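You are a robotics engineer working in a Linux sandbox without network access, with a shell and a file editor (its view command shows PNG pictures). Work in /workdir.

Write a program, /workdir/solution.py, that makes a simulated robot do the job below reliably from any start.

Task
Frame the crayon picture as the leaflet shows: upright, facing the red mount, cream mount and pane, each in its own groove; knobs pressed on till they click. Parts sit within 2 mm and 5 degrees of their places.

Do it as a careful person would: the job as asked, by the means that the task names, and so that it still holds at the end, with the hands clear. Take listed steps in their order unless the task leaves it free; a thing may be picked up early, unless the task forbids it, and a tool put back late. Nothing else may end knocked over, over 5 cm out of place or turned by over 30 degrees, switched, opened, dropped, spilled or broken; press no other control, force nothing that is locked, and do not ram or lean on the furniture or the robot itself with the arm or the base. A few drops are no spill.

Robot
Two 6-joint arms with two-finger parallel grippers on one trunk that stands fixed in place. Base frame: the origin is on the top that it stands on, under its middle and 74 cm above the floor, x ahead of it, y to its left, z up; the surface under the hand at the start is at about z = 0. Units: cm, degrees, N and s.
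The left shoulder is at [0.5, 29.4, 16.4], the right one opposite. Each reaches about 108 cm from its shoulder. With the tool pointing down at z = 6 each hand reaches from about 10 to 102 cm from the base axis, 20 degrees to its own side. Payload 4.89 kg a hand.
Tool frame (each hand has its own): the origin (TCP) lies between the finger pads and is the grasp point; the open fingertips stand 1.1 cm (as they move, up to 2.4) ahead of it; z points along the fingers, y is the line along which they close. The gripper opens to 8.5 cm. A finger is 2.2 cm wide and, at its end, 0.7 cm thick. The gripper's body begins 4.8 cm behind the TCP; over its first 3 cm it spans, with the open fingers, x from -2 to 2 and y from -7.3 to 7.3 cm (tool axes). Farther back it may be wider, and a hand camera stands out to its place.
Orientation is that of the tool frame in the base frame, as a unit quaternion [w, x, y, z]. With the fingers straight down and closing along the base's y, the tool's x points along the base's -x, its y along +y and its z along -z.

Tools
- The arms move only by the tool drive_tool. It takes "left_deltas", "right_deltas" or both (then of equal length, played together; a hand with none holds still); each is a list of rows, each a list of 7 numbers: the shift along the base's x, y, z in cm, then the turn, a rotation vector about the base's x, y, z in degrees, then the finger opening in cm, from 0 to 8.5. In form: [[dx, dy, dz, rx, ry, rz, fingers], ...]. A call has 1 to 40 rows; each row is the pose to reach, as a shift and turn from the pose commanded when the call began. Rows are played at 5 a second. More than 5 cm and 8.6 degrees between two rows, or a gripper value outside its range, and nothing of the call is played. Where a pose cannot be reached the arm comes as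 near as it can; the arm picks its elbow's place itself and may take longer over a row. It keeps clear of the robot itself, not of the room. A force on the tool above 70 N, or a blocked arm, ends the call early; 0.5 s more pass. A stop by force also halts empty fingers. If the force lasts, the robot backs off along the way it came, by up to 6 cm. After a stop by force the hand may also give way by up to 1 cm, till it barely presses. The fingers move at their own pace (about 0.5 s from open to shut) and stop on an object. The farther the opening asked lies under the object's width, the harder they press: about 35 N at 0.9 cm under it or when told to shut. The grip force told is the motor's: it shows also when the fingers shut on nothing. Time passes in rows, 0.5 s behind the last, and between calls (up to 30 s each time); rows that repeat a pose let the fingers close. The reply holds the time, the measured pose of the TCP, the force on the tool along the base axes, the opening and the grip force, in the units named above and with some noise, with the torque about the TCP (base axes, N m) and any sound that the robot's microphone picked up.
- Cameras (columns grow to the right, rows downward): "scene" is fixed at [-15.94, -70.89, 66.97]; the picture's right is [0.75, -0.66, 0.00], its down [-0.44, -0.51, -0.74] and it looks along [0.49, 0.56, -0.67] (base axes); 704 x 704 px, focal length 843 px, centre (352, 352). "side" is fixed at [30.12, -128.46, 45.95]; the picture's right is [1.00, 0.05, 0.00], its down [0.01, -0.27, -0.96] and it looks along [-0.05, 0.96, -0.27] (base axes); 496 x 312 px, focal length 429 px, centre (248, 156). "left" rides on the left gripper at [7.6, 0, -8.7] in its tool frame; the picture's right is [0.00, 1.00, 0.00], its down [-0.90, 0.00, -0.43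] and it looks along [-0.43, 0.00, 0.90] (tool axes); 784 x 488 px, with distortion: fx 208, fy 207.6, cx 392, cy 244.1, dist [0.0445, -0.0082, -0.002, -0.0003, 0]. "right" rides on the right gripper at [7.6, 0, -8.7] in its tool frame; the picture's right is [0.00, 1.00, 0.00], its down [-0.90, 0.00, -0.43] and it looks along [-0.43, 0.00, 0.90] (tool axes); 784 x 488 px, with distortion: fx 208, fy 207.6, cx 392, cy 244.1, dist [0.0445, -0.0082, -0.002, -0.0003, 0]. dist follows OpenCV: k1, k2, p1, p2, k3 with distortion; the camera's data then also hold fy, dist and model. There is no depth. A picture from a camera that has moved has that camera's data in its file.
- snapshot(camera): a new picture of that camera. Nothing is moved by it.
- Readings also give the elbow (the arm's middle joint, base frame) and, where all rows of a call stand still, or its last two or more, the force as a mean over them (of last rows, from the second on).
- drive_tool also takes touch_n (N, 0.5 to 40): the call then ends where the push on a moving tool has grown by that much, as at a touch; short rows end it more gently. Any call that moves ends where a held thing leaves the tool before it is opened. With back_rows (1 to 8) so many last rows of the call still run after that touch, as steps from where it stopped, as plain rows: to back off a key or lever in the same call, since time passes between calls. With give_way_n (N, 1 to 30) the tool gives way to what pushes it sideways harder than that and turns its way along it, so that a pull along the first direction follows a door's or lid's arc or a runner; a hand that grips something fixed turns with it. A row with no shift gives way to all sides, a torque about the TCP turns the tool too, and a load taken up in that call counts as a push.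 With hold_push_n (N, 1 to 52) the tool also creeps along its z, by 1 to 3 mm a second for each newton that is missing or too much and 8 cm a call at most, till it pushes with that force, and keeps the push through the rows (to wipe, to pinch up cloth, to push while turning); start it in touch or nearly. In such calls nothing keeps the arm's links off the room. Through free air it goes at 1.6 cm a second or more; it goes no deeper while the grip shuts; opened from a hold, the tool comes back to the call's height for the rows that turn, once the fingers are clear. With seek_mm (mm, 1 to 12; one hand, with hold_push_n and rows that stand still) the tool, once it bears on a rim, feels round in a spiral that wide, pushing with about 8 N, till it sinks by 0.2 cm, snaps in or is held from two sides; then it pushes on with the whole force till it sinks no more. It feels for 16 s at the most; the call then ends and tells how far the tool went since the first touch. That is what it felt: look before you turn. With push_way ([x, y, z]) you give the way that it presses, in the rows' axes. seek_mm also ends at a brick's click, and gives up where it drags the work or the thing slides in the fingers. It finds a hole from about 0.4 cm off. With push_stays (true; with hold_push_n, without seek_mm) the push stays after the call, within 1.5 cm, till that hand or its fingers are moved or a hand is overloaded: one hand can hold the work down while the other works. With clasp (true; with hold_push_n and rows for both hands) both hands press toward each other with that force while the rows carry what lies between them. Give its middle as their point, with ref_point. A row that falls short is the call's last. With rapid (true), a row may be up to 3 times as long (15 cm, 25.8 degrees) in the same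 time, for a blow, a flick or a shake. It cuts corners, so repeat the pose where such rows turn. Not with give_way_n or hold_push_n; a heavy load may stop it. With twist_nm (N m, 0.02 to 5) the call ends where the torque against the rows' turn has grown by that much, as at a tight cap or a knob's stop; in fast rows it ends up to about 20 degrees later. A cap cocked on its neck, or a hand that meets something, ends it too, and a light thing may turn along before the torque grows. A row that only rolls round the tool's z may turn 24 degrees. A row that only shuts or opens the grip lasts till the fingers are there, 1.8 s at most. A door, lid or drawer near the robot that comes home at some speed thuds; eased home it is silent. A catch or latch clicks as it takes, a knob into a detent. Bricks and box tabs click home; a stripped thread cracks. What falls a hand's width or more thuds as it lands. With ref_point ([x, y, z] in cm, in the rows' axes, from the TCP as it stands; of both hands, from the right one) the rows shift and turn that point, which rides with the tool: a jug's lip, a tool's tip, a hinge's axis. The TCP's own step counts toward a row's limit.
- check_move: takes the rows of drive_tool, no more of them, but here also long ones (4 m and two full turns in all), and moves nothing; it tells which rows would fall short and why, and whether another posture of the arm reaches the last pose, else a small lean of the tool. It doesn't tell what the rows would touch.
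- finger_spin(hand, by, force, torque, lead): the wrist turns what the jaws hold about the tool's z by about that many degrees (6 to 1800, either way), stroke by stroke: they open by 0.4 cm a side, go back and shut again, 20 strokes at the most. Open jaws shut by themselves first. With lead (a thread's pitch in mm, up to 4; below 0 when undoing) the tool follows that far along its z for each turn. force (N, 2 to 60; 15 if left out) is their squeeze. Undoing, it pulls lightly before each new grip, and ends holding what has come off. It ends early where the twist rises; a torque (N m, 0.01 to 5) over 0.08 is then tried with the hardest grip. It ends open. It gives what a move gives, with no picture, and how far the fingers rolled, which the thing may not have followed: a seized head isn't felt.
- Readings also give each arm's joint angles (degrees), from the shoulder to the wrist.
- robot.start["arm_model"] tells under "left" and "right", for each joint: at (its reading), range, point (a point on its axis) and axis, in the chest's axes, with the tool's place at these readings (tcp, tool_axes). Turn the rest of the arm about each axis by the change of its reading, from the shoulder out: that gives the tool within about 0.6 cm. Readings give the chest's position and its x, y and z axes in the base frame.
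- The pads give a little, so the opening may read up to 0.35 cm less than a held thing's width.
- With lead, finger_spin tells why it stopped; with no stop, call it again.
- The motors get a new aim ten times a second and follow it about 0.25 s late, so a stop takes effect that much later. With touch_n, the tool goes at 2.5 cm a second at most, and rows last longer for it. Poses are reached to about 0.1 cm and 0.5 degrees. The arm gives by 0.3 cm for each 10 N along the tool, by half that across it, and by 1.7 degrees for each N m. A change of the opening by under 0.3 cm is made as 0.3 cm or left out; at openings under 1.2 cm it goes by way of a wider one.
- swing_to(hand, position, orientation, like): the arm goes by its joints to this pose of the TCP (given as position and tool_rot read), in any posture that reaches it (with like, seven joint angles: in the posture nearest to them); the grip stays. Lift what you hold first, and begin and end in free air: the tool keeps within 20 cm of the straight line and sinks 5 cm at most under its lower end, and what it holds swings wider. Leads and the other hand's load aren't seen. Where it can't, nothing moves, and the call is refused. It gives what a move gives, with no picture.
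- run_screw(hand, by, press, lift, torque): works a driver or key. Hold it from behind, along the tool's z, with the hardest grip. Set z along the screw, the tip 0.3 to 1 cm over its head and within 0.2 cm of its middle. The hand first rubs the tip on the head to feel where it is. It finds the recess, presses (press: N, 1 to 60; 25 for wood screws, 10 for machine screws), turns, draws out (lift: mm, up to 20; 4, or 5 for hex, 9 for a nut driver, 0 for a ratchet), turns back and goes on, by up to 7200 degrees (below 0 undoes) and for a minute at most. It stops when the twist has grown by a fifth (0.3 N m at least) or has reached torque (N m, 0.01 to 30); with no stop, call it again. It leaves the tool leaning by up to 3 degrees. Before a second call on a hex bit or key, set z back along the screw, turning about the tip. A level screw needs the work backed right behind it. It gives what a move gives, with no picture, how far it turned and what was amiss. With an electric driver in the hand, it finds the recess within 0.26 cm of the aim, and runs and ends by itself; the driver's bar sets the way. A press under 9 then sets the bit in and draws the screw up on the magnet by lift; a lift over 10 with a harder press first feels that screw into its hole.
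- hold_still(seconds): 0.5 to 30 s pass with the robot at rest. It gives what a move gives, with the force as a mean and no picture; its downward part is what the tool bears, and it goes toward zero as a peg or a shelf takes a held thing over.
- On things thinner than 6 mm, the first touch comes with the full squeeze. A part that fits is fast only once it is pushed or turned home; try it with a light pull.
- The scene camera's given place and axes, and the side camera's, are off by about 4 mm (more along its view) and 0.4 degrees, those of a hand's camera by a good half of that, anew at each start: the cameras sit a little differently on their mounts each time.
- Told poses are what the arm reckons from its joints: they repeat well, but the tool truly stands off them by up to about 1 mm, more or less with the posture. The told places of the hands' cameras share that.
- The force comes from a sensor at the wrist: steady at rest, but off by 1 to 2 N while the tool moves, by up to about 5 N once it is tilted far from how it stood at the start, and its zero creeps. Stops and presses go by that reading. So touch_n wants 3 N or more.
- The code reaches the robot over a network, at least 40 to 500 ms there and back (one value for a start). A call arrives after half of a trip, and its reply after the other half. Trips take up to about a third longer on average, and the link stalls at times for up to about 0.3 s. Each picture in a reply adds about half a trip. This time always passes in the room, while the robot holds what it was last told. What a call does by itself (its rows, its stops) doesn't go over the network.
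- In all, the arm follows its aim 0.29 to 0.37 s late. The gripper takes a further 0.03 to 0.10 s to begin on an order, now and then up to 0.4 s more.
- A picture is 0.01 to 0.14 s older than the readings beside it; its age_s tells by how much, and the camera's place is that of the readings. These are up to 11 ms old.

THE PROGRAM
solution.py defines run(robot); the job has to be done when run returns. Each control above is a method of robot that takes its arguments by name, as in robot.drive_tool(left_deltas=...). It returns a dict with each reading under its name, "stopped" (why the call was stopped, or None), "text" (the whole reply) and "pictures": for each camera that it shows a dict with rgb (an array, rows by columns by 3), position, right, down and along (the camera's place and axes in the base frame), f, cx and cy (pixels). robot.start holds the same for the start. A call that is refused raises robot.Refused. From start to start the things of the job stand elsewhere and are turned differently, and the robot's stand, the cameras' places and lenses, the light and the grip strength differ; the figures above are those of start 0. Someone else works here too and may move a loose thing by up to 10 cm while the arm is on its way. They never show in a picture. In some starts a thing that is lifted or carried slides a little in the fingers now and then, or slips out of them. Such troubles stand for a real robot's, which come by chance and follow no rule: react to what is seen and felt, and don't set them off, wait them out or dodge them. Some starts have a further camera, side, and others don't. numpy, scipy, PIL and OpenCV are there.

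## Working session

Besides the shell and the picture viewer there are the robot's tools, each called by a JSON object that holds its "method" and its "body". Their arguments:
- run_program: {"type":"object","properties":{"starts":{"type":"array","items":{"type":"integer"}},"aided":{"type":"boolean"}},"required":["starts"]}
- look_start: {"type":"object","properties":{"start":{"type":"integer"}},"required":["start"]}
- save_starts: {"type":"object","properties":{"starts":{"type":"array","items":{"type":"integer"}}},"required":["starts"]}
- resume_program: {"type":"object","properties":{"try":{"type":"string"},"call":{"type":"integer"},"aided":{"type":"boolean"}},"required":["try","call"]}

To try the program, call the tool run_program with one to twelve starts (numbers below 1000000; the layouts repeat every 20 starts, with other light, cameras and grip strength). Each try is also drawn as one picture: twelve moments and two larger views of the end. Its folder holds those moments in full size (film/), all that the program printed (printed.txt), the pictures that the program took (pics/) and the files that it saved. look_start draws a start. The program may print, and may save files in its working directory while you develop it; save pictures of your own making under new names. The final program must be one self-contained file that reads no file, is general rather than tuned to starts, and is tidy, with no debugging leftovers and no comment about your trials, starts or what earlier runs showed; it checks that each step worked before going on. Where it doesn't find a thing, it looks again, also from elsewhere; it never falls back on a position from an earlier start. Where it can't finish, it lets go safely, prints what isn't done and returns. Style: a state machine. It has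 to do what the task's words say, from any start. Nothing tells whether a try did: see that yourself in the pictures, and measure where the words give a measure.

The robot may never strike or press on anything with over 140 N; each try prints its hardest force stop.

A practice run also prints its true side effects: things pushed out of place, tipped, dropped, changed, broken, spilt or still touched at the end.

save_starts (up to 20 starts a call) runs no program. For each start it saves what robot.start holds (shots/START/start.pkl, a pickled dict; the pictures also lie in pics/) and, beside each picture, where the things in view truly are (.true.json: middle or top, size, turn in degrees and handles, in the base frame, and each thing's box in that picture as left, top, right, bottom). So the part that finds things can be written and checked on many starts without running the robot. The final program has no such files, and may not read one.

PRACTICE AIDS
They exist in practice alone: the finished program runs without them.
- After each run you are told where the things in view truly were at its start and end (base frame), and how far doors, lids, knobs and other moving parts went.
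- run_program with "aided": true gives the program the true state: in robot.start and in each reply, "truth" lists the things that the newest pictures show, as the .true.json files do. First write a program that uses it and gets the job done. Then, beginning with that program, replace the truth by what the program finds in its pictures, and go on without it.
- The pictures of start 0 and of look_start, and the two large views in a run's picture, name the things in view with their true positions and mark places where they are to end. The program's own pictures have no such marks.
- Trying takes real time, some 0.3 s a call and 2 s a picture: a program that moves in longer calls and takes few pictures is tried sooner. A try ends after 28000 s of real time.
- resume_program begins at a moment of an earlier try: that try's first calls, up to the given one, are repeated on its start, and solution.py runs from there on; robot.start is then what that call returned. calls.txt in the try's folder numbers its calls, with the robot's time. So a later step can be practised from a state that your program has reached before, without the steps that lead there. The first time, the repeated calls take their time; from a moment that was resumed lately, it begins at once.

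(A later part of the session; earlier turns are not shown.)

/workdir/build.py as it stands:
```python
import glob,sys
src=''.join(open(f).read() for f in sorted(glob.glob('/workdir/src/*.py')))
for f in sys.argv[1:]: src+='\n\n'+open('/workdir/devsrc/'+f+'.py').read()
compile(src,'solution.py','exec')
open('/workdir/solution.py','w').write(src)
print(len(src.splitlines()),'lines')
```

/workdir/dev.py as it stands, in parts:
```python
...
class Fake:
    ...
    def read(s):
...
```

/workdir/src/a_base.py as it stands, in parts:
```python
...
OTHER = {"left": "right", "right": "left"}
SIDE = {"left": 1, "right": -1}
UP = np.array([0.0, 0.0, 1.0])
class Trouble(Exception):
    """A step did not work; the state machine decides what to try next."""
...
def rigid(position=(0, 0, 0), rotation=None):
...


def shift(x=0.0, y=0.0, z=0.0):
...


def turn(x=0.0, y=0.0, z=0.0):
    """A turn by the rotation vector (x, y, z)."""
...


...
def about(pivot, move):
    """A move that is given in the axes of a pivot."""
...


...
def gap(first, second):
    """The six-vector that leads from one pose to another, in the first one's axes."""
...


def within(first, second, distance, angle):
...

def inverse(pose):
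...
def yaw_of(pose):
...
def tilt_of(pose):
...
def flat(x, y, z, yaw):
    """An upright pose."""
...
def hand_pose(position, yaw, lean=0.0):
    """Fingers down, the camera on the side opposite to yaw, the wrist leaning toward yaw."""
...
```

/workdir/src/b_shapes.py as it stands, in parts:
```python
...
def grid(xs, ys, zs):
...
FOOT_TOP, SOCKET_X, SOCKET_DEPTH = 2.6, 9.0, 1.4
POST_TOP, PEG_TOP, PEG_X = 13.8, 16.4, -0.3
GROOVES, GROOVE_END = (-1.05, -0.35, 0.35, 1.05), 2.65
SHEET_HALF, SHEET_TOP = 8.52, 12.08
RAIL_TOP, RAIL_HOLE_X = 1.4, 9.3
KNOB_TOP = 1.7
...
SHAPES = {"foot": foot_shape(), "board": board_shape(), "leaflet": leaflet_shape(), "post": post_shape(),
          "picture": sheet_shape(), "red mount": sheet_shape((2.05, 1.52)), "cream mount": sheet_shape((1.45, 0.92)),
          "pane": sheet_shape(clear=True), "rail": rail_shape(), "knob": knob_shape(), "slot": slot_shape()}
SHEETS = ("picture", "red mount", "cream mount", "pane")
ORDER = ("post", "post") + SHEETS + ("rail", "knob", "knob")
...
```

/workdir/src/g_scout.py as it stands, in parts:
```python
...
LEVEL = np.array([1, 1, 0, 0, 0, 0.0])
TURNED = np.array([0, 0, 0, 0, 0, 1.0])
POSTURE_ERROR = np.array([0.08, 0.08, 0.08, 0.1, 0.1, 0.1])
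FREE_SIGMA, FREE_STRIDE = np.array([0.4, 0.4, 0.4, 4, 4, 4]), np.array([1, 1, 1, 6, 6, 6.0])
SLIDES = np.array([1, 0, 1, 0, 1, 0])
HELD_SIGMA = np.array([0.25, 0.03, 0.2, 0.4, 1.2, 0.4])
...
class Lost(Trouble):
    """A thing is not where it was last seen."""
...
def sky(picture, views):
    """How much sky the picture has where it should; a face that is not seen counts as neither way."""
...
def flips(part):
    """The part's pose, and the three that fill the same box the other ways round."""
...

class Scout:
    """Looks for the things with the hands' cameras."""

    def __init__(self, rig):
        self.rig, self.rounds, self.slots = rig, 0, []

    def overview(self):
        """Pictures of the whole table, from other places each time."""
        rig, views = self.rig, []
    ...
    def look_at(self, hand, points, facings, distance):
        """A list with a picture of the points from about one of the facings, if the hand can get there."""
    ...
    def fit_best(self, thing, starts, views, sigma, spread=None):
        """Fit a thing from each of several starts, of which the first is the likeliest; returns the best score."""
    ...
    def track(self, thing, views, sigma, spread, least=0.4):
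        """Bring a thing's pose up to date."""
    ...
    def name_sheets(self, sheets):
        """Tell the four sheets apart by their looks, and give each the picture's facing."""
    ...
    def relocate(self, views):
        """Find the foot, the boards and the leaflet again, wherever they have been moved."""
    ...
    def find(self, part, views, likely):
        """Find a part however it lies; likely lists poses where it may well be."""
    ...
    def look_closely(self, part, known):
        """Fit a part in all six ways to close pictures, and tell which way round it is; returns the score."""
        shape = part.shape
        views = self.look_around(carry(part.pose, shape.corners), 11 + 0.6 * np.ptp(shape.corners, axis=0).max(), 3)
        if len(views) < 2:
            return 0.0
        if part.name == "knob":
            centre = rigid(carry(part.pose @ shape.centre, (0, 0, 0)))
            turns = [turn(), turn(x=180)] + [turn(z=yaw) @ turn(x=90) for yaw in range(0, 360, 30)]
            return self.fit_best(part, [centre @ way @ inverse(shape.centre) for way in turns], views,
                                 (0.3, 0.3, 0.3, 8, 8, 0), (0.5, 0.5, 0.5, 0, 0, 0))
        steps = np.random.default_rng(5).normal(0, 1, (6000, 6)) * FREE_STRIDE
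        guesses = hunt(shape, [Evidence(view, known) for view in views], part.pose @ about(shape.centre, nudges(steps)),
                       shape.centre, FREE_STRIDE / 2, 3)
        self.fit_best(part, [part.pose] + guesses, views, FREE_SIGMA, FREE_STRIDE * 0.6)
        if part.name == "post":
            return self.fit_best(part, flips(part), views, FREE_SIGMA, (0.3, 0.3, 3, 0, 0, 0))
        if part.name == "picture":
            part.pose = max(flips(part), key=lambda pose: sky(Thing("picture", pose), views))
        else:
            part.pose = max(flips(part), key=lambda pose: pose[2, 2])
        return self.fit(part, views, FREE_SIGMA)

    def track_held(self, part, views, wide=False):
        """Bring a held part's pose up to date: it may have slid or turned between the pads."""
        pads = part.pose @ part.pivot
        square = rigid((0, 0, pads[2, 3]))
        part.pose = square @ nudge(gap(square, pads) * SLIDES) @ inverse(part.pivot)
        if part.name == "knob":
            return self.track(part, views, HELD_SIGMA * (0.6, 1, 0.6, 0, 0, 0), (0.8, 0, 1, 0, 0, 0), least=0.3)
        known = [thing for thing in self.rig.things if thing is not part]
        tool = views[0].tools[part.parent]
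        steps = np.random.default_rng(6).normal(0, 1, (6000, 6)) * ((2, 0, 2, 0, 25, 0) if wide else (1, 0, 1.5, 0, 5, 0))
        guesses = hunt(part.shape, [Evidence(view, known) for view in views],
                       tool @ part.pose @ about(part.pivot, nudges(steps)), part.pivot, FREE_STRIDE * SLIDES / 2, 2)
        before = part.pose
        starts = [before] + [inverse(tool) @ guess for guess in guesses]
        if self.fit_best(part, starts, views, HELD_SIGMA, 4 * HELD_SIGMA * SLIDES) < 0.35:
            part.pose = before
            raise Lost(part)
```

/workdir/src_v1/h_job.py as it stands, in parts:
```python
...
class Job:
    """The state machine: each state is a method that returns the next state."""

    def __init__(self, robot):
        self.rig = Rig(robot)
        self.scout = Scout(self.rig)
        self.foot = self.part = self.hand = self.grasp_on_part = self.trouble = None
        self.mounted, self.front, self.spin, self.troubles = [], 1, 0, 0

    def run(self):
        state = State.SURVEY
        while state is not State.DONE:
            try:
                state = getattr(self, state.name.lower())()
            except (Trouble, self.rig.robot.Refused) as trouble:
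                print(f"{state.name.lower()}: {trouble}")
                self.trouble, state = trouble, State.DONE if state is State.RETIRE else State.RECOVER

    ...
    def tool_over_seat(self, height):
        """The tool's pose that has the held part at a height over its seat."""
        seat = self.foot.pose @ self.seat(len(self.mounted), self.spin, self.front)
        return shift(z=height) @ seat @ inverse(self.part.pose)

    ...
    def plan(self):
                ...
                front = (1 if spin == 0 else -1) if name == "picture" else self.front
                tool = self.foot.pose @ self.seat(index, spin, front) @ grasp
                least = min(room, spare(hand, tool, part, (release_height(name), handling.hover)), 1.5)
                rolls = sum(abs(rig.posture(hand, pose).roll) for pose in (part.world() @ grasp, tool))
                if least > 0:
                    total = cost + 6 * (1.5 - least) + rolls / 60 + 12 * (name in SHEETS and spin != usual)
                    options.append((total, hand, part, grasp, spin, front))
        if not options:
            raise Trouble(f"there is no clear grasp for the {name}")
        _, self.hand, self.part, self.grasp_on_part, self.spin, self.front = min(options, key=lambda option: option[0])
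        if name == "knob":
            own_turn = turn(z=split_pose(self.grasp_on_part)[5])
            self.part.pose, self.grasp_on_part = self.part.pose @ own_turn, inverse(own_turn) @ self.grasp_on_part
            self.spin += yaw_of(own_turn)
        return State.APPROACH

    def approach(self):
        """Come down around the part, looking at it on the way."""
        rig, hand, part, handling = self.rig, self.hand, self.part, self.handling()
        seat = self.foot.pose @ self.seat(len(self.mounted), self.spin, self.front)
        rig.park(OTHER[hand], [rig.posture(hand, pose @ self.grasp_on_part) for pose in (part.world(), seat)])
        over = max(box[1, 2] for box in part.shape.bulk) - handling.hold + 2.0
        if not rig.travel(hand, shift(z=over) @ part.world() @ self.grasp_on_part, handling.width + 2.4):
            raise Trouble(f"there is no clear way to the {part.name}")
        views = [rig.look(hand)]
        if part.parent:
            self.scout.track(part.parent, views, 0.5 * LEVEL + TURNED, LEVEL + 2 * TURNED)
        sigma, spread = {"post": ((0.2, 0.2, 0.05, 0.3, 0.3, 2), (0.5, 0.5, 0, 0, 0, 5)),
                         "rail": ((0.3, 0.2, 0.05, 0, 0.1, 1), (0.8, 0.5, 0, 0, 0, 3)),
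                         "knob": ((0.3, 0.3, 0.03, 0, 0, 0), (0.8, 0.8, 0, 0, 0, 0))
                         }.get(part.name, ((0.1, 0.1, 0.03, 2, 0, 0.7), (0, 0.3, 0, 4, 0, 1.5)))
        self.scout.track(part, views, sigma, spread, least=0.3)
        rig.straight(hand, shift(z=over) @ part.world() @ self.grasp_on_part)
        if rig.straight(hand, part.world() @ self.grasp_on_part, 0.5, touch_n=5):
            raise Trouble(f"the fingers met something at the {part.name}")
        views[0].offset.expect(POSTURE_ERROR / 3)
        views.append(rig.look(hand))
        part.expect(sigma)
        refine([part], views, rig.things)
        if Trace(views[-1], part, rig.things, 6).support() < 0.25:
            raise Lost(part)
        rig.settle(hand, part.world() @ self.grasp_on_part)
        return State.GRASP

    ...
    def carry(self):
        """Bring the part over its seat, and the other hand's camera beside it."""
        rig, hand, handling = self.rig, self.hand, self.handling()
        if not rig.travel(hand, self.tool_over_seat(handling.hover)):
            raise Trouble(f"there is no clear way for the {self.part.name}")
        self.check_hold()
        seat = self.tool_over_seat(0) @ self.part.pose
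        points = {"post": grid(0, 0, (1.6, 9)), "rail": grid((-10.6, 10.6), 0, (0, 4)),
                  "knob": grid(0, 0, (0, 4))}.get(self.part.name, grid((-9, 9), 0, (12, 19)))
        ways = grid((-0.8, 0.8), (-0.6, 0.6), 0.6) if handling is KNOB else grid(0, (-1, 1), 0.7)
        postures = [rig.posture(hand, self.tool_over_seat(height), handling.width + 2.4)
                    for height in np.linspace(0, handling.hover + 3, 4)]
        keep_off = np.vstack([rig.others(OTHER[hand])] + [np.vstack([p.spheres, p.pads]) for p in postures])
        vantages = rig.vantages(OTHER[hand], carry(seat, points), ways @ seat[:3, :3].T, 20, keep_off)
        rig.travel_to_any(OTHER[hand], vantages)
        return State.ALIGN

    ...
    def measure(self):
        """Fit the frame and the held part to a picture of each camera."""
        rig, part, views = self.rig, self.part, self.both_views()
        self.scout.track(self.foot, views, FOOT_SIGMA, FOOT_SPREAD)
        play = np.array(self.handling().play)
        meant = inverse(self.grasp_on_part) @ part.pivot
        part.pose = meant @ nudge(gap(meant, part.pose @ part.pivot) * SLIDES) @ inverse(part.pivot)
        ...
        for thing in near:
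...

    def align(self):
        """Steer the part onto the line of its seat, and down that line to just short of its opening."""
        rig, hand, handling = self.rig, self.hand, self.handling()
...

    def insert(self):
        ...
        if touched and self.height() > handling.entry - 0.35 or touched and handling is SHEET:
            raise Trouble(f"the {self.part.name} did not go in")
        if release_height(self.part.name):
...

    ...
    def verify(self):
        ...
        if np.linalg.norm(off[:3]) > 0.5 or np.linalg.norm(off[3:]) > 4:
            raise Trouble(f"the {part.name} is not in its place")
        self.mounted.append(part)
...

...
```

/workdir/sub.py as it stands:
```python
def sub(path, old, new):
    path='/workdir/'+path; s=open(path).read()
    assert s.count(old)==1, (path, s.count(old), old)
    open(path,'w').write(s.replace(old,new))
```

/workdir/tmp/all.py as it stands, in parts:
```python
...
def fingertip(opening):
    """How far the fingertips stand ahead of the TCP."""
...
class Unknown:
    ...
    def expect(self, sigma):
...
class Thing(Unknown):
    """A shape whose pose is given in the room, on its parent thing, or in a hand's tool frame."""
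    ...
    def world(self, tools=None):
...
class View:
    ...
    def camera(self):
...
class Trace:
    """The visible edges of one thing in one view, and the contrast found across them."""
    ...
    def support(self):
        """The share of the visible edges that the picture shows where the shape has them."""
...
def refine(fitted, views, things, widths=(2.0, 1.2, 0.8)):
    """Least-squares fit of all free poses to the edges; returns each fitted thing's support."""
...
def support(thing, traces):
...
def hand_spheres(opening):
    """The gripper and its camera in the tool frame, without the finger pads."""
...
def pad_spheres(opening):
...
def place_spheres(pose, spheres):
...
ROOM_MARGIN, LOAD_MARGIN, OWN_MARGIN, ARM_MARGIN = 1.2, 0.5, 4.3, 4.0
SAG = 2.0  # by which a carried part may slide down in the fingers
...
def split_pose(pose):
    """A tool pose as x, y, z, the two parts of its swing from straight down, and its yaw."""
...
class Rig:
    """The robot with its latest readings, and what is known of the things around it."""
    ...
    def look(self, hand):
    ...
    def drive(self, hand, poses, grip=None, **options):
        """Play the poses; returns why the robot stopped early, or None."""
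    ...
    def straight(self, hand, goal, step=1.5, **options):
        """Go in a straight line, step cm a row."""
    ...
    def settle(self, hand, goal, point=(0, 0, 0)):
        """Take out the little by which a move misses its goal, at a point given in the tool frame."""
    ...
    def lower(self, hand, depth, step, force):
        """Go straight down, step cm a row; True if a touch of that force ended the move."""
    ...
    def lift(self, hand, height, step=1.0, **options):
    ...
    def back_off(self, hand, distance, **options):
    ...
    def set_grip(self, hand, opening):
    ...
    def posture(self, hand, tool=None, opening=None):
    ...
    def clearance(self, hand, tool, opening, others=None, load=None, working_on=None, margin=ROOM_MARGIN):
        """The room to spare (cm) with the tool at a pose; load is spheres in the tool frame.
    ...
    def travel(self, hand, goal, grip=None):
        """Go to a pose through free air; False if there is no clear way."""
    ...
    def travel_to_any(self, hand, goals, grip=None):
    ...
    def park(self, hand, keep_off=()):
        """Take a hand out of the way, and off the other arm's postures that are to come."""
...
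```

```bash
cd /workdir && python3 - <<'EOF'
from sub import sub
s=open('src/g_scout.py').read()
a=s.index('        pads = part.pose @ part.pivot'); b=s.index('        if part.name == "knob":\n            return self.track')
s=s[:a]+'''        part.pose = between_pads(part)
        part.pivot = inverse(part.pose) @ PADS
'''+s[b:]
s=s.replace('''class Scout:''','''def between_pads(part):
    """The nearest pose in the tool frame in which a held part lies square between the pads."""
    across = part.pose[:3, np.abs(part.pose[1, :3]).argmax()]
    square = Rotation.align_vectors([(0, 1, 0)], [across * np.sign(across[1])])[0].as_matrix()
    pose = about(PADS, rigid(rotation=square)) @ part.pose
    return shift(y=-(pose @ part.shape.centre)[1, 3]) @ pose


class Scout:''')
s=s.replace('''SLIDES = np.array''','''PADS, SLIDES = shift(z=1.4), np.array''')
open('src/g_scout.py','w').write(s)
EOF
rm src/h_job.py
cat > src/h_plan.py <<'EOF'


# --------------------------------------------------------------------------
# The frame, and how to take each part to it
# --------------------------------------------------------------------------

@dataclass
class Handling:
    """How one kind of part is put in. Heights count from the part's seat."""
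    hover: float    # height at which it is measured and aimed
    entry: float    # height at which it enters its opening
    slack: float    # height from which it may be left to sink in
    push: float     # force that takes it in
    slant: float    # how far the fingers may be from upright
    spins: tuple    # turns of the part that come to the same


POST = Handling(4.4, SOCKET_DEPTH, 0.2, 12, 62, (0,))
SHEET = Handling(17.0, POST_TOP - SOCKET_DEPTH - 0.05, 6.0, 4, 50, (0, 180))
RAIL = Handling(5.0, PEG_TOP - POST_TOP, 0.8, 12, 45, (0, 180))
KNOB = Handling(3.8, PEG_TOP - POST_TOP - RAIL_TOP, 0.4, 10, 22, tuple(range(0, 360, 30)))
HANDLING = {"post": POST, "rail": RAIL, "knob": KNOB, **dict.fromkeys(SHEETS, SHEET)}

RELEASE_OPENING, SCOOP_OPENING, SLIDE_OPENING = 1.6, 3.0, 4.0
DETOUR_COST = 120


class Frame:
    """The foot with the parts that are in place, and where the next one belongs."""

    def __init__(self, foot):
        self.foot, self.parts = foot, []

    def wanted(self):
        return ORDER[len(self.parts)] if len(self.parts) < len(ORDER) else None

    def picture_spin(self):
        """The turn of the picture on the foot; before it is in, the one that faces the robot."""
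        if len(self.parts) > 2:
            return 0 if self.parts[2].pose[1, 1] > 0 else 180
        return 0 if self.foot.pose[0, 1] < 0 else 180

    def seat(self, spin, index=None):
        """The pose on the foot of the next part, or of the one with that place in the order."""
        index = len(self.parts) if index is None else index
        name = ORDER[index]
        if name == "post":
            return turn(z=180 * index) @ shift(-SOCKET_X, 0, FOOT_TOP - SOCKET_DEPTH)
        first, second = (post.pose for post in self.parts[:2])
        if name == "knob":
            return flat(*carry((first, second)[index % 2], (PEG_X, 0, POST_TOP + RAIL_TOP)), spin)
        front = np.cos(np.radians(spin if name == "picture" else self.picture_spin()))
        x, y = (PEG_X, 0) if name == "rail" else (0.4, front * GROOVES[SHEETS.index(name)])
        start, end = carry(first, (x, y, POST_TOP)), carry(second, (x, -y, POST_TOP))
        middle, yaw = (start + end) / 2, np.degrees(np.arctan2(*(end - start)[1::-1]))
        return flat(*middle[:2], middle[2] if name == "rail" else GROOVE_END, yaw + spin)

    def misfit(self, part, index=None):
        """The six-vector from the nearest of its seats to a part."""
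        offs = [gap(self.foot.pose @ self.seat(spin, index) @ part.shape.centre, part.world() @ part.shape.centre)
                for spin in HANDLING[part.name].spins]
        return min(offs, key=np.linalg.norm) * (1, 1, 1, 1, 1, part.name != "knob")

    def fits(self, part, index=None):
        off = self.misfit(part, index)
        return np.linalg.norm(off[:3]) < 0.25 and np.linalg.norm(off[3:]) < 5


@dataclass
class Grasp:
    pose: np.ndarray    # the tool in the part's axes
    width: float        # of the part between the pads
    cost: float


@dataclass
class Pick:
    hand: str
    part: Thing
    grasp: Grasp
    opening: float
    direct: bool        # whether the grasp also serves at the seat


def slant(tool):
    return 180 - tilt_of(tool)


def both_ways(*amounts):
    return sorted({sign * amount for amount in amounts for sign in (1, -1)}, key=abs)


def sheet_edges():
    """Places along a sheet's edges: their frames, with z outward, the sheet's length behind them and a cost."""
    for quarter, cost in ((0, 0), (90, 20), (180, 10), (270, 20)):
        length, half = (SHEET_TOP, SHEET_HALF) if quarter % 180 == 0 else (2 * SHEET_HALF, SHEET_TOP / 2)
        for along in both_ways(0, 0.35 * half, 0.7 * half):
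            yield shift(z=SHEET_TOP / 2) @ turn(y=quarter) @ shift(along, 0, length / 2), length, cost + 6 * abs(along)


def grasps(name):
    """The ways to hold a part. A side is a frame with z toward the hand and y along the closing line."""
    centre, yaws = SHAPES[name].centre, (0, 180)
    if name == "post":
        sides = [(shift(z=11.6), 3.6, 0), (shift(z=11.6) @ turn(z=90), 2.0, 12)]
        depths, leans = (1.0, 0.0), both_ways(0, 10, 20, 30, 40, 50, 60)
    elif name == "rail":
        sides = [(centre @ shift(x) @ turn(x=roll) @ shift(z=rise), width, 4 * abs(x)) for x in both_ways(0, 3, 6)
                 for roll, rise, width in ((0, 0, 3.6), (90, 1.1, RAIL_TOP), (-90, 1.1, RAIL_TOP))]
        depths, leans = (1.3, 0.5, 0.1), both_ways(0, 10, 20, 35)
    elif name == "knob":
        sides, yaws = [(centre, 2.2, 0)], range(0, 360, 30)
        depths, leans = (0.72, 0.4, 0.15), both_ways(0, 10, 20, 30, *range(45, 181, 15))
    else:
        sides = [(edge @ shift(z=-1), 0.2, cost) for edge, _, cost in sheet_edges()]
        depths, leans = (2.2, 0.8), both_ways(0, 10, 20, 28, 35, 42)
    return [Grasp(side @ hand_pose((0, 0, 0), yaw, lean) @ shift(z=depth - fingertip(width)), width,
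                  cost + 15 * (depths[0] - depth) + 0.5 * abs(lean) + 4 * (lean < 0))
            for (side, width, cost), yaw, depth, lean in itertools.product(sides, yaws, depths, leans)]


@dataclass
class Scoop:
    """A finger under the edge of a lying sheet, which it raises about the opposite edge."""
    hand: str
    edge: np.ndarray    # on the sheet's lower edge, x into the sheet and z out of its upper face
    length: float
    roll: float
    dip: float          # of the fingers into the sheet's plane
    reach: float        # of the finger under the sheet

    def hinged(self, angle):
        return self.edge @ about(shift(self.length), turn(y=angle))

    def tool(self, angle, dip, reach, play=0.0):
        finger = shift(reach - fingertip(SCOOP_OPENING), 0, SCOOP_OPENING / 2 - play) @ turn(y=90) @ turn(z=self.roll)
        return self.hinged(angle) @ turn(y=dip) @ finger

    def entry(self, back=0.0):
        return self.tool(0, self.dip, self.reach - back, 0.2)

    def arc(self, steps):
        """The angles of the sheet and the tool's poses till the sheet stands steep, in line with the fingers."""
        last = max(70 + np.degrees(np.arcsin(self.edge[2, 0])), self.dip)
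        return [(angle, self.tool(angle, self.dip * (1 - angle / last), self.reach))
                for angle in np.linspace(0, last, steps + 1)[1:]]


def far_cost(hand, pose):
    return 1.5 * np.clip(-SIDE[hand] * pose[1, 3], 0, 30)


class Planner:
    """Chooses moves that keep the hands clear of everything they are not meant to touch."""

    def __init__(self, rig, frame):
        self.rig, self.frame = rig, frame

    def spare(self, hand, tools, opening, part, margin=ROOM_MARGIN):
        """The least room at some tool poses, capped, and below 0 if one of them will not do."""
        rig, least = self.rig, 1.5
        for tool in tools:
            if rig.room(place_spheres(tool, pad_spheres(opening)), part) < 0.04:
                return -1.0
            least = min(least, rig.clearance(hand, tool, opening, working_on=part, margin=margin))
            if least < 0 or abs(rig.posture(hand, tool).roll) > 165:
                return -1.0
        return least

    def strain(self, hand, tool, room):
        return 6 * (1.5 - room) + abs(self.rig.posture(hand, tool).roll) / 60

    def release_height(self, tool, width, part):
        """How near its seat the hand can take a part and still open, or None if not near enough."""
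        opening = width + RELEASE_OPENING
        spheres = np.vstack([pad_spheres(width), pad_spheres(opening), hand_spheres(opening) + (0, 0, 0, ROOM_MARGIN)])
        heights = np.arange(0, HANDLING[part.name].slack + 0.01, 0.2)

        def clear(height):
            return self.rig.room(place_spheres(shift(z=height) @ tool, spheres), part) > 0.05

        return next(filter(clear, heights)) if clear(heights[-1]) else None

    def fitting(self, hand, part, grasp):
        """The cost and spin of the best way to put a part in with a grasp, or None."""
        handling, frame, options = HANDLING[part.name], self.frame, []
        for spin in handling.spins if slant(grasp.pose) < handling.slant else ():
            tool = frame.foot.pose @ frame.seat(spin) @ grasp.pose
            height = self.release_height(tool, grasp.width, part)
            if height is not None:
                room = self.spare(hand, [shift(z=h) @ tool for h in (height, handling.hover)],
                                  grasp.width + RELEASE_OPENING, part)
                if room >= 0:
                    unusual = part.name in SHEETS and spin != frame.picture_spin()
                    options.append((self.strain(hand, tool, room) + 2 * height + 12 * unusual, spin))
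        return min(options, default=None)

    def pick(self, parts):
        """The best way to take one of the parts as it stands or lies, or None."""
        options, best, least = [], None, np.inf
        for part, grasp in itertools.product(parts, grasps(parts[0].name)):
            tool = part.world() @ grasp.pose
            if slant(tool) < 58 + 3 * tool[2, 3]:
                cost = grasp.cost + 0.5 * slant(tool) + 30 * abs(tool[2, 1])
                options += [(cost + far_cost(hand, tool), hand, part, grasp, tool) for hand in HANDS]
        for cost, hand, part, grasp, tool in sorted(options, key=lambda option: option[0]):
            if cost > least:
                break
            for opening, cramp in ((grasp.width + 2.4, 0), (grasp.width + 1.1, 10)):
                room = self.spare(hand, [tool @ shift(z=-back) for back in (0, 1.5, 3, 6)], opening, part)
                if room >= 0:
                    fitting = self.fitting(hand, part, grasp)
                    cost += cramp + self.strain(hand, tool, room)
                    cost += fitting[0] if fitting else DETOUR_COST + 0.7 * slant(grasp.pose)
                    if cost < least:
                        best, least = Pick(hand, part, grasp, opening, bool(fitting)), cost
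                    break
        return best

    def sweeps_clear(self, part, poses):
        """Whether a part can go through the poses and meet no more than it touches now."""
        spheres = part.shape.spheres()
        rooms = (self.rig.room(place_spheres(pose, spheres), part) for pose in [part.world()] + poses)
        least = min(next(rooms), 0) - 0.25
        return all(room > least for room in rooms)

    def scoop(self, part, pose):
        """The best way to get a finger under a sheet that lies at a pose, or None."""
        options = []
        for (place, length, cost), pitch in itertools.product(sheet_edges(), (40, 48, 58)):
            place = pose @ place
            inward, up = -place[:3, 2], place[:3, 1] * np.sign(place[2, 1])
            edge = rigid(place[:3, 3] - 0.1 * up, np.c_[inward, np.cross(up, inward), up])
            dip = max(pitch + np.degrees(np.arcsin(inward[2])), 0)
            for reach in (1.6, 1.2, 0.9) if dip < 60 and abs(edge[2, 1]) < 0.4 else ():
                probe = Scoop("left", edge, length, 90, dip, reach)
                if self.rig.room(place_spheres(probe.entry(), pad_spheres(SCOOP_OPENING)), part) > 0.15:
                    options += [(cost + dip - 25 * reach + far_cost(hand, edge), Scoop(hand, edge, length, roll, dip, reach))
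                                for hand in HANDS for roll in (90, -90)]
                    break
        for _, scoop in sorted(options, key=lambda option: option[0]):
            angles, tools = zip(*scoop.arc(5))
            tools = [scoop.entry(back) for back in (0, 2, 4)] + list(tools)
            raised = [scoop.hinged(angle) @ inverse(scoop.edge) @ pose for angle in angles]
            if self.spare(scoop.hand, tools, SCOOP_OPENING, part, 0.2) >= 0 and self.sweeps_clear(part, raised):
                return scoop
        return None

    def slide(self, part):
        """The hand, its pose on a flat sheet and the shortest shift that lets a finger under, or None."""
        pose, centre = part.world(), part.world() @ part.shape.centre

        def borne(point, inset):
            sphere = np.array([[*point[:2], centre[2, 3] - 0.5, 0]])
            return all(self.rig.room(sphere + (x, y, 0, 0), part) < 0 for x, y, _ in grid(*[(-inset, inset)] * 2, 0))

        if abs(pose[2, 1]) < 0.995 or not borne(centre[:3, 3], 0):
            return None
        bars = [pose @ place @ shift(z=-0.6) for place, _, _ in list(sheet_edges())[::5]]
        presses = [hand_pose(bar[:3, 3] + (0, 0, 0.1 + fingertip(SLIDE_OPENING)), yaw_of(bar) + yaw)
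                   for bar in bars for yaw in (90, -90)]
        for distance, bearing in itertools.product(np.arange(1.5, 20, 1.5), range(0, 360, 15)):
            way = carry(turn(z=yaw_of(presses[0]) + bearing), (distance, 0, 0))
            moves = [shift(*way * share) for share in np.linspace(0, 1, int(distance / 2) + 2)]
            if not (borne(centre[:3, 3] + way, 1.5) and self.sweeps_clear(part, [move @ pose for move in moves])
                    and self.scoop(part, moves[-1] @ pose) and self.scoop(part, shift(*-0.7 * way / distance) @ moves[-1] @ pose)):
                continue
            for press, hand in sorted(itertools.product(presses, HANDS), key=lambda pair: far_cost(pair[1], pair[0])):
                tips = [carry(move @ press, (0, y, 0)) for move in (moves[0], moves[-1]) for y in both_ways(2.4)]
                if all(borne(tip, 0.3) for tip in tips) and self.spare(
                        hand, [move @ press for move in moves] + [shift(z=6) @ press], SLIDE_OPENING, part) >= 0:
                    return hand, press, way
        return None

    def meetings(self, hand, part):
        """Poses in the air at which the other hand can take a sheet, each with a grasp that serves at the seat."""
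        rig, taker, chance, options = self.rig, OTHER[hand], np.random.default_rng(7), []
        fit = [grasp for grasp in grasps(part.name) if grasp.cost < 26 and self.fitting(taker, part, grasp)]
        for axes in Rotation.random(6000 if fit else 0, chance).as_matrix():
            pose = rigid(chance.uniform((28, -18, 24), (52, 18, 42)), axes) @ inverse(part.shape.centre)
            grasp = fit[chance.integers(len(fit))]
            slants = slant(pose @ inverse(part.pose)), slant(pose @ grasp.pose)
            if max(slants) < 100:
                options.append((sum(slants) + 3 * grasp.cost, pose @ inverse(part.pose), pose @ grasp.pose, grasp))
        load = place_spheres(part.pose, part.shape.spheres())
        for _, giving, taking, grasp in sorted(options, key=lambda option: option[0]):
            givers = [rig.posture(hand, giving @ shift(z=-back), 2.6) for back in (0, 5)]
            others = np.vstack([np.vstack([giver.spheres, giver.pads]) for giver in givers])
            if (all(giver.reached and abs(giver.roll) < 160 for giver in givers)
                    and abs(rig.posture(taker, taking).roll) < 160
                    and all(rig.clearance(taker, taking @ shift(z=-back), 2.6, others) > 0.3 for back in (0, 9))
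                    and all(rig.clearance(hand, giving @ shift(z=-back), 2.6, load=load) > 0.5 for back in (0, 5))):
                yield giving, grasp

    def restings(self, hand, part, width):
        """Tool poses that set a held part on a free piece of the table, as upright as they can."""
        tool = hand_pose((0, 0, 0), 0)
        axis = np.cross((tool @ part.pose)[:3, 2], UP)
        axis = axis / np.linalg.norm(axis) if np.linalg.norm(axis) > 0.01 else tool[:3, 1]
        tilt, spheres = tilt_of(tool @ part.pose), place_spheres(part.pose, part.shape.spheres())
        places = grid(np.arange(14, 56, 3), np.arange(-51, 52, 3), 4.6)
        places = [place for place in places if self.rig.room(np.array([[*place, 4.5]])) > 0]
        places.sort(key=lambda place: np.linalg.norm(place[:2] - (36, 16 * SIDE[hand])))
        for left in (0, 90) if part.name == "post" else range(0, 181, 15):
            for place, yaw in itertools.product(places[:60] if abs(tilt - left) < 58 else (), range(0, 360, 45)):
                pose = turn(z=yaw) @ turn(*axis * (tilt - left)) @ tool
                middle, corners = carry(pose @ part.pose @ part.shape.centre, (0, 0, 0)), carry(pose @ part.pose, part.shape.corners)
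                pose = shift(*(place - middle)[:2], -corners[:, 2].min()) @ pose
                around = place_spheres(pose, spheres) * (1, 1, 0, 0) + (0, 0, 4.6, 4.5)
                if self.rig.room(around) > 0 and self.spare(hand, [pose, pose @ shift(z=-4)], width + 1.0, part, 0.5) >= 0:
                    yield pose
EOF
cat > src/i_job.py <<'EOF'


# --------------------------------------------------------------------------
# The job
# --------------------------------------------------------------------------

FOOT_SIGMA, FOOT_SPREAD = (0.3, 0.3, 0.08, 0.05, 0.05, 0.7), (0.7, 0.7, 0, 0, 0, 2)
SEATED_SIGMA = (0.05, 0.05, 0.03, 0.15, 0.15, 0.5)
CRADLED = {"post": ((0.2, 0.2, 0.05, 0.3, 0.3, 2), (0.5, 0.5, 0, 0, 0, 5)),
           "rail": ((0.3, 0.2, 0.05, 0, 0.1, 1), (0.8, 0.5, 0, 0, 0, 3)),
           "knob": ((0.3, 0.3, 0.03, 0, 0, 0), (0.8, 0.8, 0, 0, 0, 0)),
           **dict.fromkeys(SHEETS, ((0.1, 0.1, 0.03, 2, 0, 0.7), (0, 0.3, 0, 4, 0, 1.5)))}
SHOWINGS = [(x, y, z, yaw) for z in (36, 42) for x, y in ((38, 6), (32, 12), (44, 10)) for yaw in (90, -90, 45)]
MOST_ATTEMPTS = 14

State = Enum("State", "SURVEY CALIBRATE IDENTIFY PLAN APPROACH GRASP CARRY ALIGN INSERT RELEASE PRESS VERIFY INSPECT "
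                      "RECOVER SEARCH EXAMINE SET_DOWN HAND_OVER SLIDE SCOOP RETIRE DONE")


class Job:
    """The state machine: each state is a method that returns the next state."""

    def __init__(self, robot):
        self.rig = Rig(robot)
        self.scout = Scout(self.rig)
        self.frame = self.planner = self.part = self.hand = self.move = self.trouble = None
        self.spin, self.width, self.clicks, self.attempts = 0, 0.0, 0, 0
        self.ready, self.faults = False, []

    def run(self):
        state = State.SURVEY
        while state is not State.DONE:
            try:
                state = getattr(self, state.name.lower())()
            except (Trouble, self.rig.robot.Refused) as trouble:
                print(f"{state.name.lower()}: {trouble}")
                self.trouble, self.attempts = trouble, self.attempts + 1
                gives_up = State.DONE if state is State.RETIRE else State.RETIRE
                state = State.RECOVER if self.attempts < MOST_ATTEMPTS and state is not State.RETIRE else gives_up

    # The part in hand

    def handling(self):
        return HANDLING[self.part.name]

    def seat(self):
        return self.frame.foot.pose @ self.frame.seat(self.spin)

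    def tool_over_seat(self, height):
        """The tool's pose that has the held part at a height over its seat."""
        return shift(z=height) @ self.seat() @ inverse(self.part.pose)

    def height(self):
        return self.rig.tool(self.hand)[2, 3] - self.tool_over_seat(0)[2, 3]

    def take(self, pose, width):
        """Shut the fingers on the part, which is at a pose in the tool frame."""
        rig = self.rig
        rig.set_grip(self.hand, max(width + 0.5, 1.2))
        rig.set_grip(self.hand, 0)
        self.part.pose, self.part.parent, self.width = pose, self.hand, width
        self.check_hold()

    def check_hold(self):
        if not max(self.width - 0.45, 0.07) < self.rig.opening(self.hand) < self.width + 0.25:
            raise Trouble(f"the fingers do not have the {self.part.name} as they should")

    def let_go(self, opening):
        self.part.pose, self.part.parent = self.part.world(self.rig.tools()), None
        self.rig.set_grip(self.hand, opening)

    def lift_clear(self):
        """Lift the held part straight up till it is free of everything."""
        rig, hand = self.rig, self.hand
        spheres = place_spheres(self.part.world(rig.tools()), self.part.shape.spheres())
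        height = next((h for h in np.arange(2, 18, 0.5) if rig.room(spheres + (0, 0, h - SAG, LOAD_MARGIN)) > 0), 18)
        if rig.lift(hand, 2.0, 0.4, touch_n=15) or rig.lift(hand, height - 2):
            raise Trouble(f"the {self.part.name} did not come along")
        self.check_hold()

    def both_views(self):
        views = [self.rig.look(hand) for hand in (self.hand, OTHER[self.hand])]
        views[1].offset.expect(2 * POSTURE_ERROR)
        return views

    # Finding everything

    def survey(self):
        self.scout.survey()
        self.frame = Frame(self.rig.things[0])
        self.planner = Planner(self.rig, self.frame)
        return State.CALIBRATE

    def calibrate(self):
        for hand in HANDS[::-1]:
            self.scout.calibrate(hand, self.frame.foot)
        return State.IDENTIFY

    def identify(self):
        self.rig.park("right")
        self.scout.name_sheets([thing for thing in self.rig.things if thing.name in SHEETS])
        self.ready, self.attempts = True, 0
        return State.PLAN

    # Taking a part

    def plan(self):
        """Choose the next part, and how to get hold of it."""
        name = self.frame.wanted()
        if name is None:
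            return State.INSPECT
        parts = [thing for thing in self.rig.things if thing.name == name and thing not in self.frame.parts]
        self.part, self.clicks = parts[0], self.rig.clicks
        if move := self.planner.pick(parts):
            self.move, self.hand, self.part = move, move.hand, move.part
            return State.APPROACH
        if name in SHEETS and (move := self.planner.scoop(self.part, self.part.world())):
            self.move, self.hand = move, move.hand
            return State.SCOOP
        if name in SHEETS and (move := self.planner.slide(self.part)):
            self.move, self.hand = move, move[0]
            return State.SLIDE
        raise Trouble(f"there is no clear grasp for the {name}")

    def approach(self):
        """Come down around the part, looking at it on the way."""
        rig, hand, part, grasp = self.rig, self.hand, self.part, self.move.grasp
        seats = [self.frame.foot.pose @ self.frame.seat(spin) for spin in self.handling().spins[:2]]
        rig.park(OTHER[hand], [rig.posture(hand, pose @ grasp.pose) for pose in [part.world()] + seats])
        backs = [shift(z=-back) for back in np.arange(3, 14, 0.5)]
        back = next((back for back in backs if rig.clearance(hand, part.world() @ grasp.pose @ back, self.move.opening) > 0.6),
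                    backs[-1])
        if not rig.travel(hand, part.world() @ grasp.pose @ back, self.move.opening):
            raise Trouble(f"there is no clear way to the {part.name}")
        views = [rig.look(hand)]
        sigma, spread = CRADLED[part.name] if part.parent else (FREE_SIGMA / 4 * (1, 1, 1, *[part.name != "knob"] * 3), None)
        if part.parent:
            self.scout.track(part.parent, views, 0.5 * LEVEL + TURNED, LEVEL + 2 * TURNED, least=0.55)
        self.scout.track(part, views, sigma, spread, least=0.3)
        rig.straight(hand, part.world() @ grasp.pose @ back)
        touched = rig.straight(hand, part.world() @ grasp.pose, 0.5, touch_n=5)
        if touched and not within(rig.tool(hand), part.world() @ grasp.pose, 0.4, 3):
            raise Trouble(f"the fingers met something at the {part.name}")
        if touched:
            rig.back_off(hand, 0.15)
            return State.GRASP
        views[0].offset.expect(POSTURE_ERROR / 3)
        views.append(rig.look(hand))
        part.expect(sigma)
        refine([part], views, rig.things)
        if support(part, [Trace(view, part, rig.things, 6) for view in views]) < 0.25:
            raise Lost(part)
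        rig.settle(hand, part.world() @ grasp.pose)
        return State.GRASP

    def grasp(self):
        known = self.part.parent or self.part.name != "picture"
        self.take(inverse(self.rig.tool(self.hand)) @ self.part.world(), self.move.grasp.width)
        self.part.pose = between_pads(self.part)
        self.lift_clear()
        return State.CARRY if self.move.direct and known else State.EXAMINE

    # Putting it in

    def carry(self):
        """Bring the part over its seat, and the other hand's camera beside it."""
        rig, hand, handling = self.rig, self.hand, self.handling()
        fitting = self.planner.fitting(hand, self.part, Grasp(inverse(self.part.pose), self.width, 0))
        if not fitting:
            self.attempts += 1
            return State.HAND_OVER if handling is SHEET else State.SET_DOWN
        self.spin = fitting[1]
        postures = [rig.posture(hand, self.tool_over_seat(height), self.width + 2.4)
                    for height in np.linspace(0, handling.hover + 3, 4)]
        if not rig.travel(hand, self.tool_over_seat(handling.hover)):
            rig.park(OTHER[hand], postures)
            if not rig.travel(hand, self.tool_over_seat(handling.hover)):
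                raise Trouble(f"there is no clear way for the {self.part.name}")
        self.check_hold()
        points = {"post": grid(0, 0, (1.6, 10)), "rail": grid((-10.6, 10.6), 0, (0, 5)),
                  "knob": grid(0, 0, (0, 5))}.get(self.part.name, grid((-9, 9), 0, (12, 20)))
        ways = grid((-0.8, 0.8), (-0.6, 0.6), 0.6) if handling is KNOB else grid(0, (-1, 1), 0.7)
        keep_off = np.vstack([rig.others(OTHER[hand])] + [np.vstack([p.spheres, p.pads]) for p in postures])
        vantages = rig.vantages(OTHER[hand], carry(self.seat(), points), ways @ self.seat()[:3, :3].T, 20, keep_off)
        if not rig.travel_to_any(OTHER[hand], vantages):
            rig.park(OTHER[hand], postures)
        return State.ALIGN

    def measure(self):
        """Fit the frame and the held part to a picture of each camera."""
        foot, views = self.frame.foot, self.both_views()
        self.scout.track(foot, views, FOOT_SIGMA, FOOT_SPREAD)
        self.scout.track_held(self.part, views)
        near = [thing for thing in self.frame.parts if thing.name not in SHEETS]
        for thing in near:
            thing.expect(SEATED_SIGMA)
        refine([foot, self.part] + near, views, self.rig.things)

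    def align(self):
        """Steer the part onto the line of its seat, and down that line to just short of its opening."""
        rig, hand, part, handling = self.rig, self.hand, self.part, self.handling()
        for _ in range(4):
            self.check_hold()
            self.measure()
            goal = self.tool_over_seat(handling.hover)
            if within(rig.tool(hand) @ part.pose, goal @ part.pose, 0.4, 1.2):
                break
            if not self.planner.fitting(hand, part, Grasp(inverse(part.pose), self.width, 0)):
                return State.CARRY
            if rig.straight(hand, goal, 0.5, touch_n=6):
                raise Trouble(f"the {part.name} touched something over its seat")
        rig.settle(hand, goal, part.pose[:3, 3])
        if rig.lower(hand, self.height() - handling.entry - 0.4, 0.25, 3):
            raise Trouble(f"the {part.name} touched something on its way down")
        rig.settle(hand, self.tool_over_seat(handling.entry + 0.4), part.pose[:3, 3])
        return State.INSERT

    def insert(self):
        rig, hand, handling = self.rig, self.hand, self.handling()
        lowest = self.planner.release_height(self.tool_over_seat(0), self.width, self.part)
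        lowest = handling.slack if lowest is None else lowest
        touched = rig.lower(hand, self.height() - handling.entry + 0.8, 0.08, handling.push)
        self.check_hold()
        if touched and handling is not SHEET and self.height() > handling.entry - 0.5:
            rig.drive(hand, [rig.tool(hand)] * 3, hold_push_n=handling.push, seek_mm=3, push_way=[0, 0, -1])
            touched = False
        if not touched and self.height() > lowest + 0.6:
            touched = rig.lower(hand, self.height() - lowest - 0.3, 0.3, handling.push)
        if not touched:
            rig.lower(hand, self.height() - (lowest or -0.3 - 0.045 * handling.push), 0.08, handling.push)
        self.check_hold()
        if self.height() > lowest + 0.6:
            raise Trouble(f"the {self.part.name} did not go in")
        return State.RELEASE

    def release(self):
        rig, hand, part = self.rig, self.hand, self.part
        if self.height() > 1:
            self.scout.track(self.frame.foot, [rig.look(OTHER[hand])], FOOT_SIGMA, None)
        self.let_go(self.width + RELEASE_OPENING)
        part.pose, part.parent = self.frame.seat(self.spin), self.frame.foot
        pads = place_spheres(rig.tool(hand), pad_spheres(self.width))
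        rig.lift(hand, carry(part.world(), part.shape.corners)[:, 2].max() - pads[:, 2].min() + 3.5)
        return State.PRESS if part.name == "knob" else State.VERIFY

    def press(self):
        """Press a knob on with the shut fingertips till it clicks."""
        rig, hand = self.rig, self.hand
        over, yaw = carry(self.part.world(), (0, 0, KNOB_TOP + 3)), split_pose(rig.tool(hand))[5]
        goals = [hand_pose(over, yaw + spin, lean) @ shift(z=-fingertip(0))
                 for lean in both_ways(0, 6, 12) for spin in both_ways(*range(0, 181, 30))]
        goals = (goal for goal in goals if self.planner.spare(hand, [goal, shift(z=-3) @ goal], 0, self.part) >= 0)
        if not rig.travel_to_any(hand, goals, 0):
            raise Trouble("there is no clear way to press the knob")
        if not rig.lower(hand, 3.8, 0.2, 5):
            raise Lost(self.part)
        for force in (32, 42, 50):
            rig.drive(hand, [rig.tool(hand)] * 7, hold_push_n=force, push_way=[0, 0, -1])
            if rig.clicks > self.clicks:
                break
        rig.lift(hand, 6)
        return State.VERIFY

    def verify(self):
        part, views = self.part, self.both_views()
        self.scout.track(self.frame.foot, views, FOOT_SIGMA, FOOT_SPREAD)
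        part.pivot = part.shape.centre
        sigma = np.array([0.1, 0.1, 0.2, 0.5, 0.5, 1]) * (1, 1, 1, *[part.name != "knob"] * 3)
        starts = [shift(z=rise) @ part.pose for rise in ((0, 1.8, 3.6) if part.name in SHEETS else (0,))]
        if self.scout.fit_best(part, starts, views, sigma, (0, 0, 1.0, 0, 0, 0)) < 0.25:
            raise Lost(part)
        if not self.frame.fits(part):
            raise Trouble(f"the {part.name} is not in its place")
        return self.accept()

    def accept(self):
        part, foot = self.part, self.frame.foot
        part.pose, part.parent, part.pivot = inverse(foot.pose) @ part.world(), foot, np.eye(4)
        self.frame.parts.append(part)
        self.part, self.attempts = None, 0
        return State.PLAN

    # After trouble

    def recover(self):
        """Get the hands free of the work, and see whether one of them still has the part."""
        rig, part = self.rig, self.part
        held = part and part.parent in HANDS
        if held:
            rig.set_grip(self.hand, 0)
            self.width = rig.opening(self.hand)
            stuck = self.width > 0.07 and rig.lift(self.hand, 1.5, 0.3, touch_n=20)
            if stuck or self.width <= 0.07:
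                self.let_go(self.width + RELEASE_OPENING)
                held = False
            else:
                self.lift_clear()
        for hand in HANDS:
            if not rig.load(hand) and rig.tool(hand)[2, 3] < 30:
                rig.back_off(hand, 4, touch_n=15)
                rig.lift(hand, min(30 - rig.tool(hand)[2, 3], 10), 0.5, touch_n=15)
        if not self.ready:
            return State.SURVEY
        if held and isinstance(self.trouble, Lost) and self.trouble.thing is not part:
            self.scout.relocate(self.scout.overview())
        return State.EXAMINE if held else State.SEARCH

    def search(self):
        """Look over the whole table again, and for the part that is due."""
        frame, part = self.frame, self.part
        views = self.scout.overview()
        self.scout.relocate(views)
        if part is None:
            return State.PLAN
        seats = [frame.foot.pose @ frame.seat(spin) for spin in self.handling().spins[:2]]
        self.scout.find(part, views, seats)
        if part.name == "knob" and np.all(np.abs(frame.misfit(part)) < (0.4, 0.4, 1.5, 20, 20, 1)):
            part.pose, part.parent = frame.seat(0), frame.foot
            self.hand = "left" if part.world()[1, 3] > 0 else "right"
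            self.rig.park(OTHER[self.hand])
            return State.PRESS
        return self.accept() if frame.fits(part) else State.PLAN

    def examine(self):
        """Hold the part up to the other hand's camera, to see how it sits in the fingers."""
        rig, hand, part = self.rig, self.hand, self.part
        rig.park(OTHER[hand])
        goals = [hand_pose((x, SIDE[hand] * y, z), SIDE[hand] * yaw) for x, y, z, yaw in SHOWINGS]
        if not rig.travel_to_any(hand, goals[self.attempts % 3:]):
            raise Trouble(f"the {part.name} cannot be held up")
        tool, views = rig.tool(hand), [rig.look(hand)]
        points = np.vstack([carry(tool @ part.pose, part.shape.corners), tool[:3, 3]])
        for side in (1, -1):
            views += self.scout.look_at(OTHER[hand], points, [side * tool[:3, 1] - (0, 0.5 * SIDE[hand], 0)], 20)
        self.check_hold()
        try:
            self.scout.track_held(part, views, wide=True)
        except Lost:
            self.attempts += 1
            return State.SET_DOWN
        if part.name == "picture":
            part.pose = max(flips(part), key=lambda pose: sky(Thing("picture", pose, hand), views))
        elif part.name in SHEETS + ("rail",):
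            part.pose = min(flips(part), key=lambda pose: pose[2, 2])
        return State.CARRY

    def set_down(self):
        """Put the part on the table as upright as it goes, to take it anew."""
        rig, hand = self.rig, self.hand
        rig.park(OTHER[hand])
        goals = itertools.islice(self.planner.restings(hand, self.part, self.width), 20)
        if not rig.travel_to_any(hand, (shift(z=4) @ goal for goal in goals)):
            raise Trouble(f"there is no place to put the {self.part.name} down")
        rig.lower(hand, 6, 0.15, 4)
        self.let_go(self.width + 1.0)
        rig.back_off(hand, 6)
        return State.SEARCH

    def hand_over(self):
        """Give a sheet to the other hand, which takes it by its top edge."""
        rig, giver, taker, part = self.rig, self.hand, OTHER[self.hand], self.part
        for giving, grasp in itertools.islice(self.planner.meetings(giver, part), 6):
            rig.park(taker, [rig.posture(giver, giving)])
            if rig.travel(giver, giving) and rig.travel(taker, giving @ part.pose @ grasp.pose @ shift(z=-9), 2.6):
                break
        else:
            raise Trouble(f"the hands cannot meet for the {part.name}")
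        self.check_hold()
        views = self.both_views()
        self.scout.track_held(part, views)
        pose = views[1].tool(giver) @ part.pose
        goal = pose @ grasp.pose @ inverse(views[1].offset.pose)
        if rig.straight(taker, goal @ shift(z=-5)) or rig.straight(taker, goal, 0.5, touch_n=4):
            rig.back_off(taker, 6)
            raise Trouble(f"the {taker} hand met the {part.name} too soon")
        rig.set_grip(taker, 1.2)
        rig.set_grip(taker, 0)
        if rig.opening(taker) < 0.07:
            rig.set_grip(taker, 2.6)
            rig.back_off(taker, 8)
            raise Trouble(f"the {taker} hand missed the {part.name}")
        rig.set_grip(giver, 2.6)
        self.hand, part.parent, part.pose = taker, taker, inverse(grasp.pose)
        rig.back_off(giver, 8)
        rig.park(giver)
        return State.CARRY

    def slide(self):
        """Slide a flat sheet under the fingertips till it stands out over an edge."""
        rig, (hand, press, way) = self.rig, self.move
        rig.park(OTHER[hand], [rig.posture(hand, press)])
        if not rig.travel_to_any(hand, [shift(z=rise) @ press for rise in (2, 6, 12)], SLIDE_OPENING):
            raise Trouble(f"there is no clear way to the {self.part.name}")
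        if not rig.straight(hand, shift(z=-0.6) @ press, 0.2, touch_n=4) or not within(rig.tool(hand), press, 0.5, 3):
            raise Lost(self.part)
        shares = np.r_[np.zeros(4), np.linspace(0, 1, int(np.linalg.norm(way) / 0.4) + 2)]
        stopped = rig.drive(hand, [shift(*way * share) @ rig.tool(hand) for share in shares], hold_push_n=5)
        self.part.pose = shift(*(rig.tool(hand) - press)[:2, 3]) @ self.part.world()
        self.part.parent, self.attempts = None, self.attempts + 1
        rig.lift(hand, 8)
        if stopped:
            raise Trouble(f"the {self.part.name} did not slide")
        return State.SEARCH

    def scoop(self):
        """Slip a finger under the sheet's edge, raise it till it stands steep, and take it."""
        rig, hand, scoop = self.rig, self.hand, self.move
        rig.park(OTHER[hand], [rig.posture(hand, scoop.entry())])
        if not rig.travel_to_any(hand, [scoop.entry(back) for back in (4, 6, 9)], SCOOP_OPENING):
            raise Trouble(f"there is no clear way to the {self.part.name}")
        rig.straight(hand, scoop.entry(3.5))
        touched = rig.straight(hand, scoop.entry(), 0.3, touch_n=4)
        if touched and not within(rig.tool(hand), scoop.entry(), 0.4, 3):
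            raise Trouble(f"the fingers met something at the {self.part.name}")
        angles, tools = zip(*scoop.arc(30))
        if rig.drive(hand, tools) or rig.straight(hand, scoop.tool(angles[-1], 0, 3.0), 0.4, touch_n=4):
            raise Trouble(f"the {self.part.name} did not rise")
        rig.straight(hand, scoop.tool(angles[-1], 0, 3.0, SCOOP_OPENING / 2 - 0.1))
        raised = scoop.hinged(angles[-1]) @ inverse(scoop.edge) @ self.part.world()
        self.take(inverse(rig.tool(hand)) @ raised, 0.2)
        self.lift_clear()
        return State.EXAMINE

    # The end

    def inspect(self):
        return State.RETIRE

    def retire(self):
        for hand in HANDS:
            self.rig.park(hand)
        return State.DONE


def run(robot):
    Job(robot).run()
EOF
python3 build.py
```

```text
2166 lines
```

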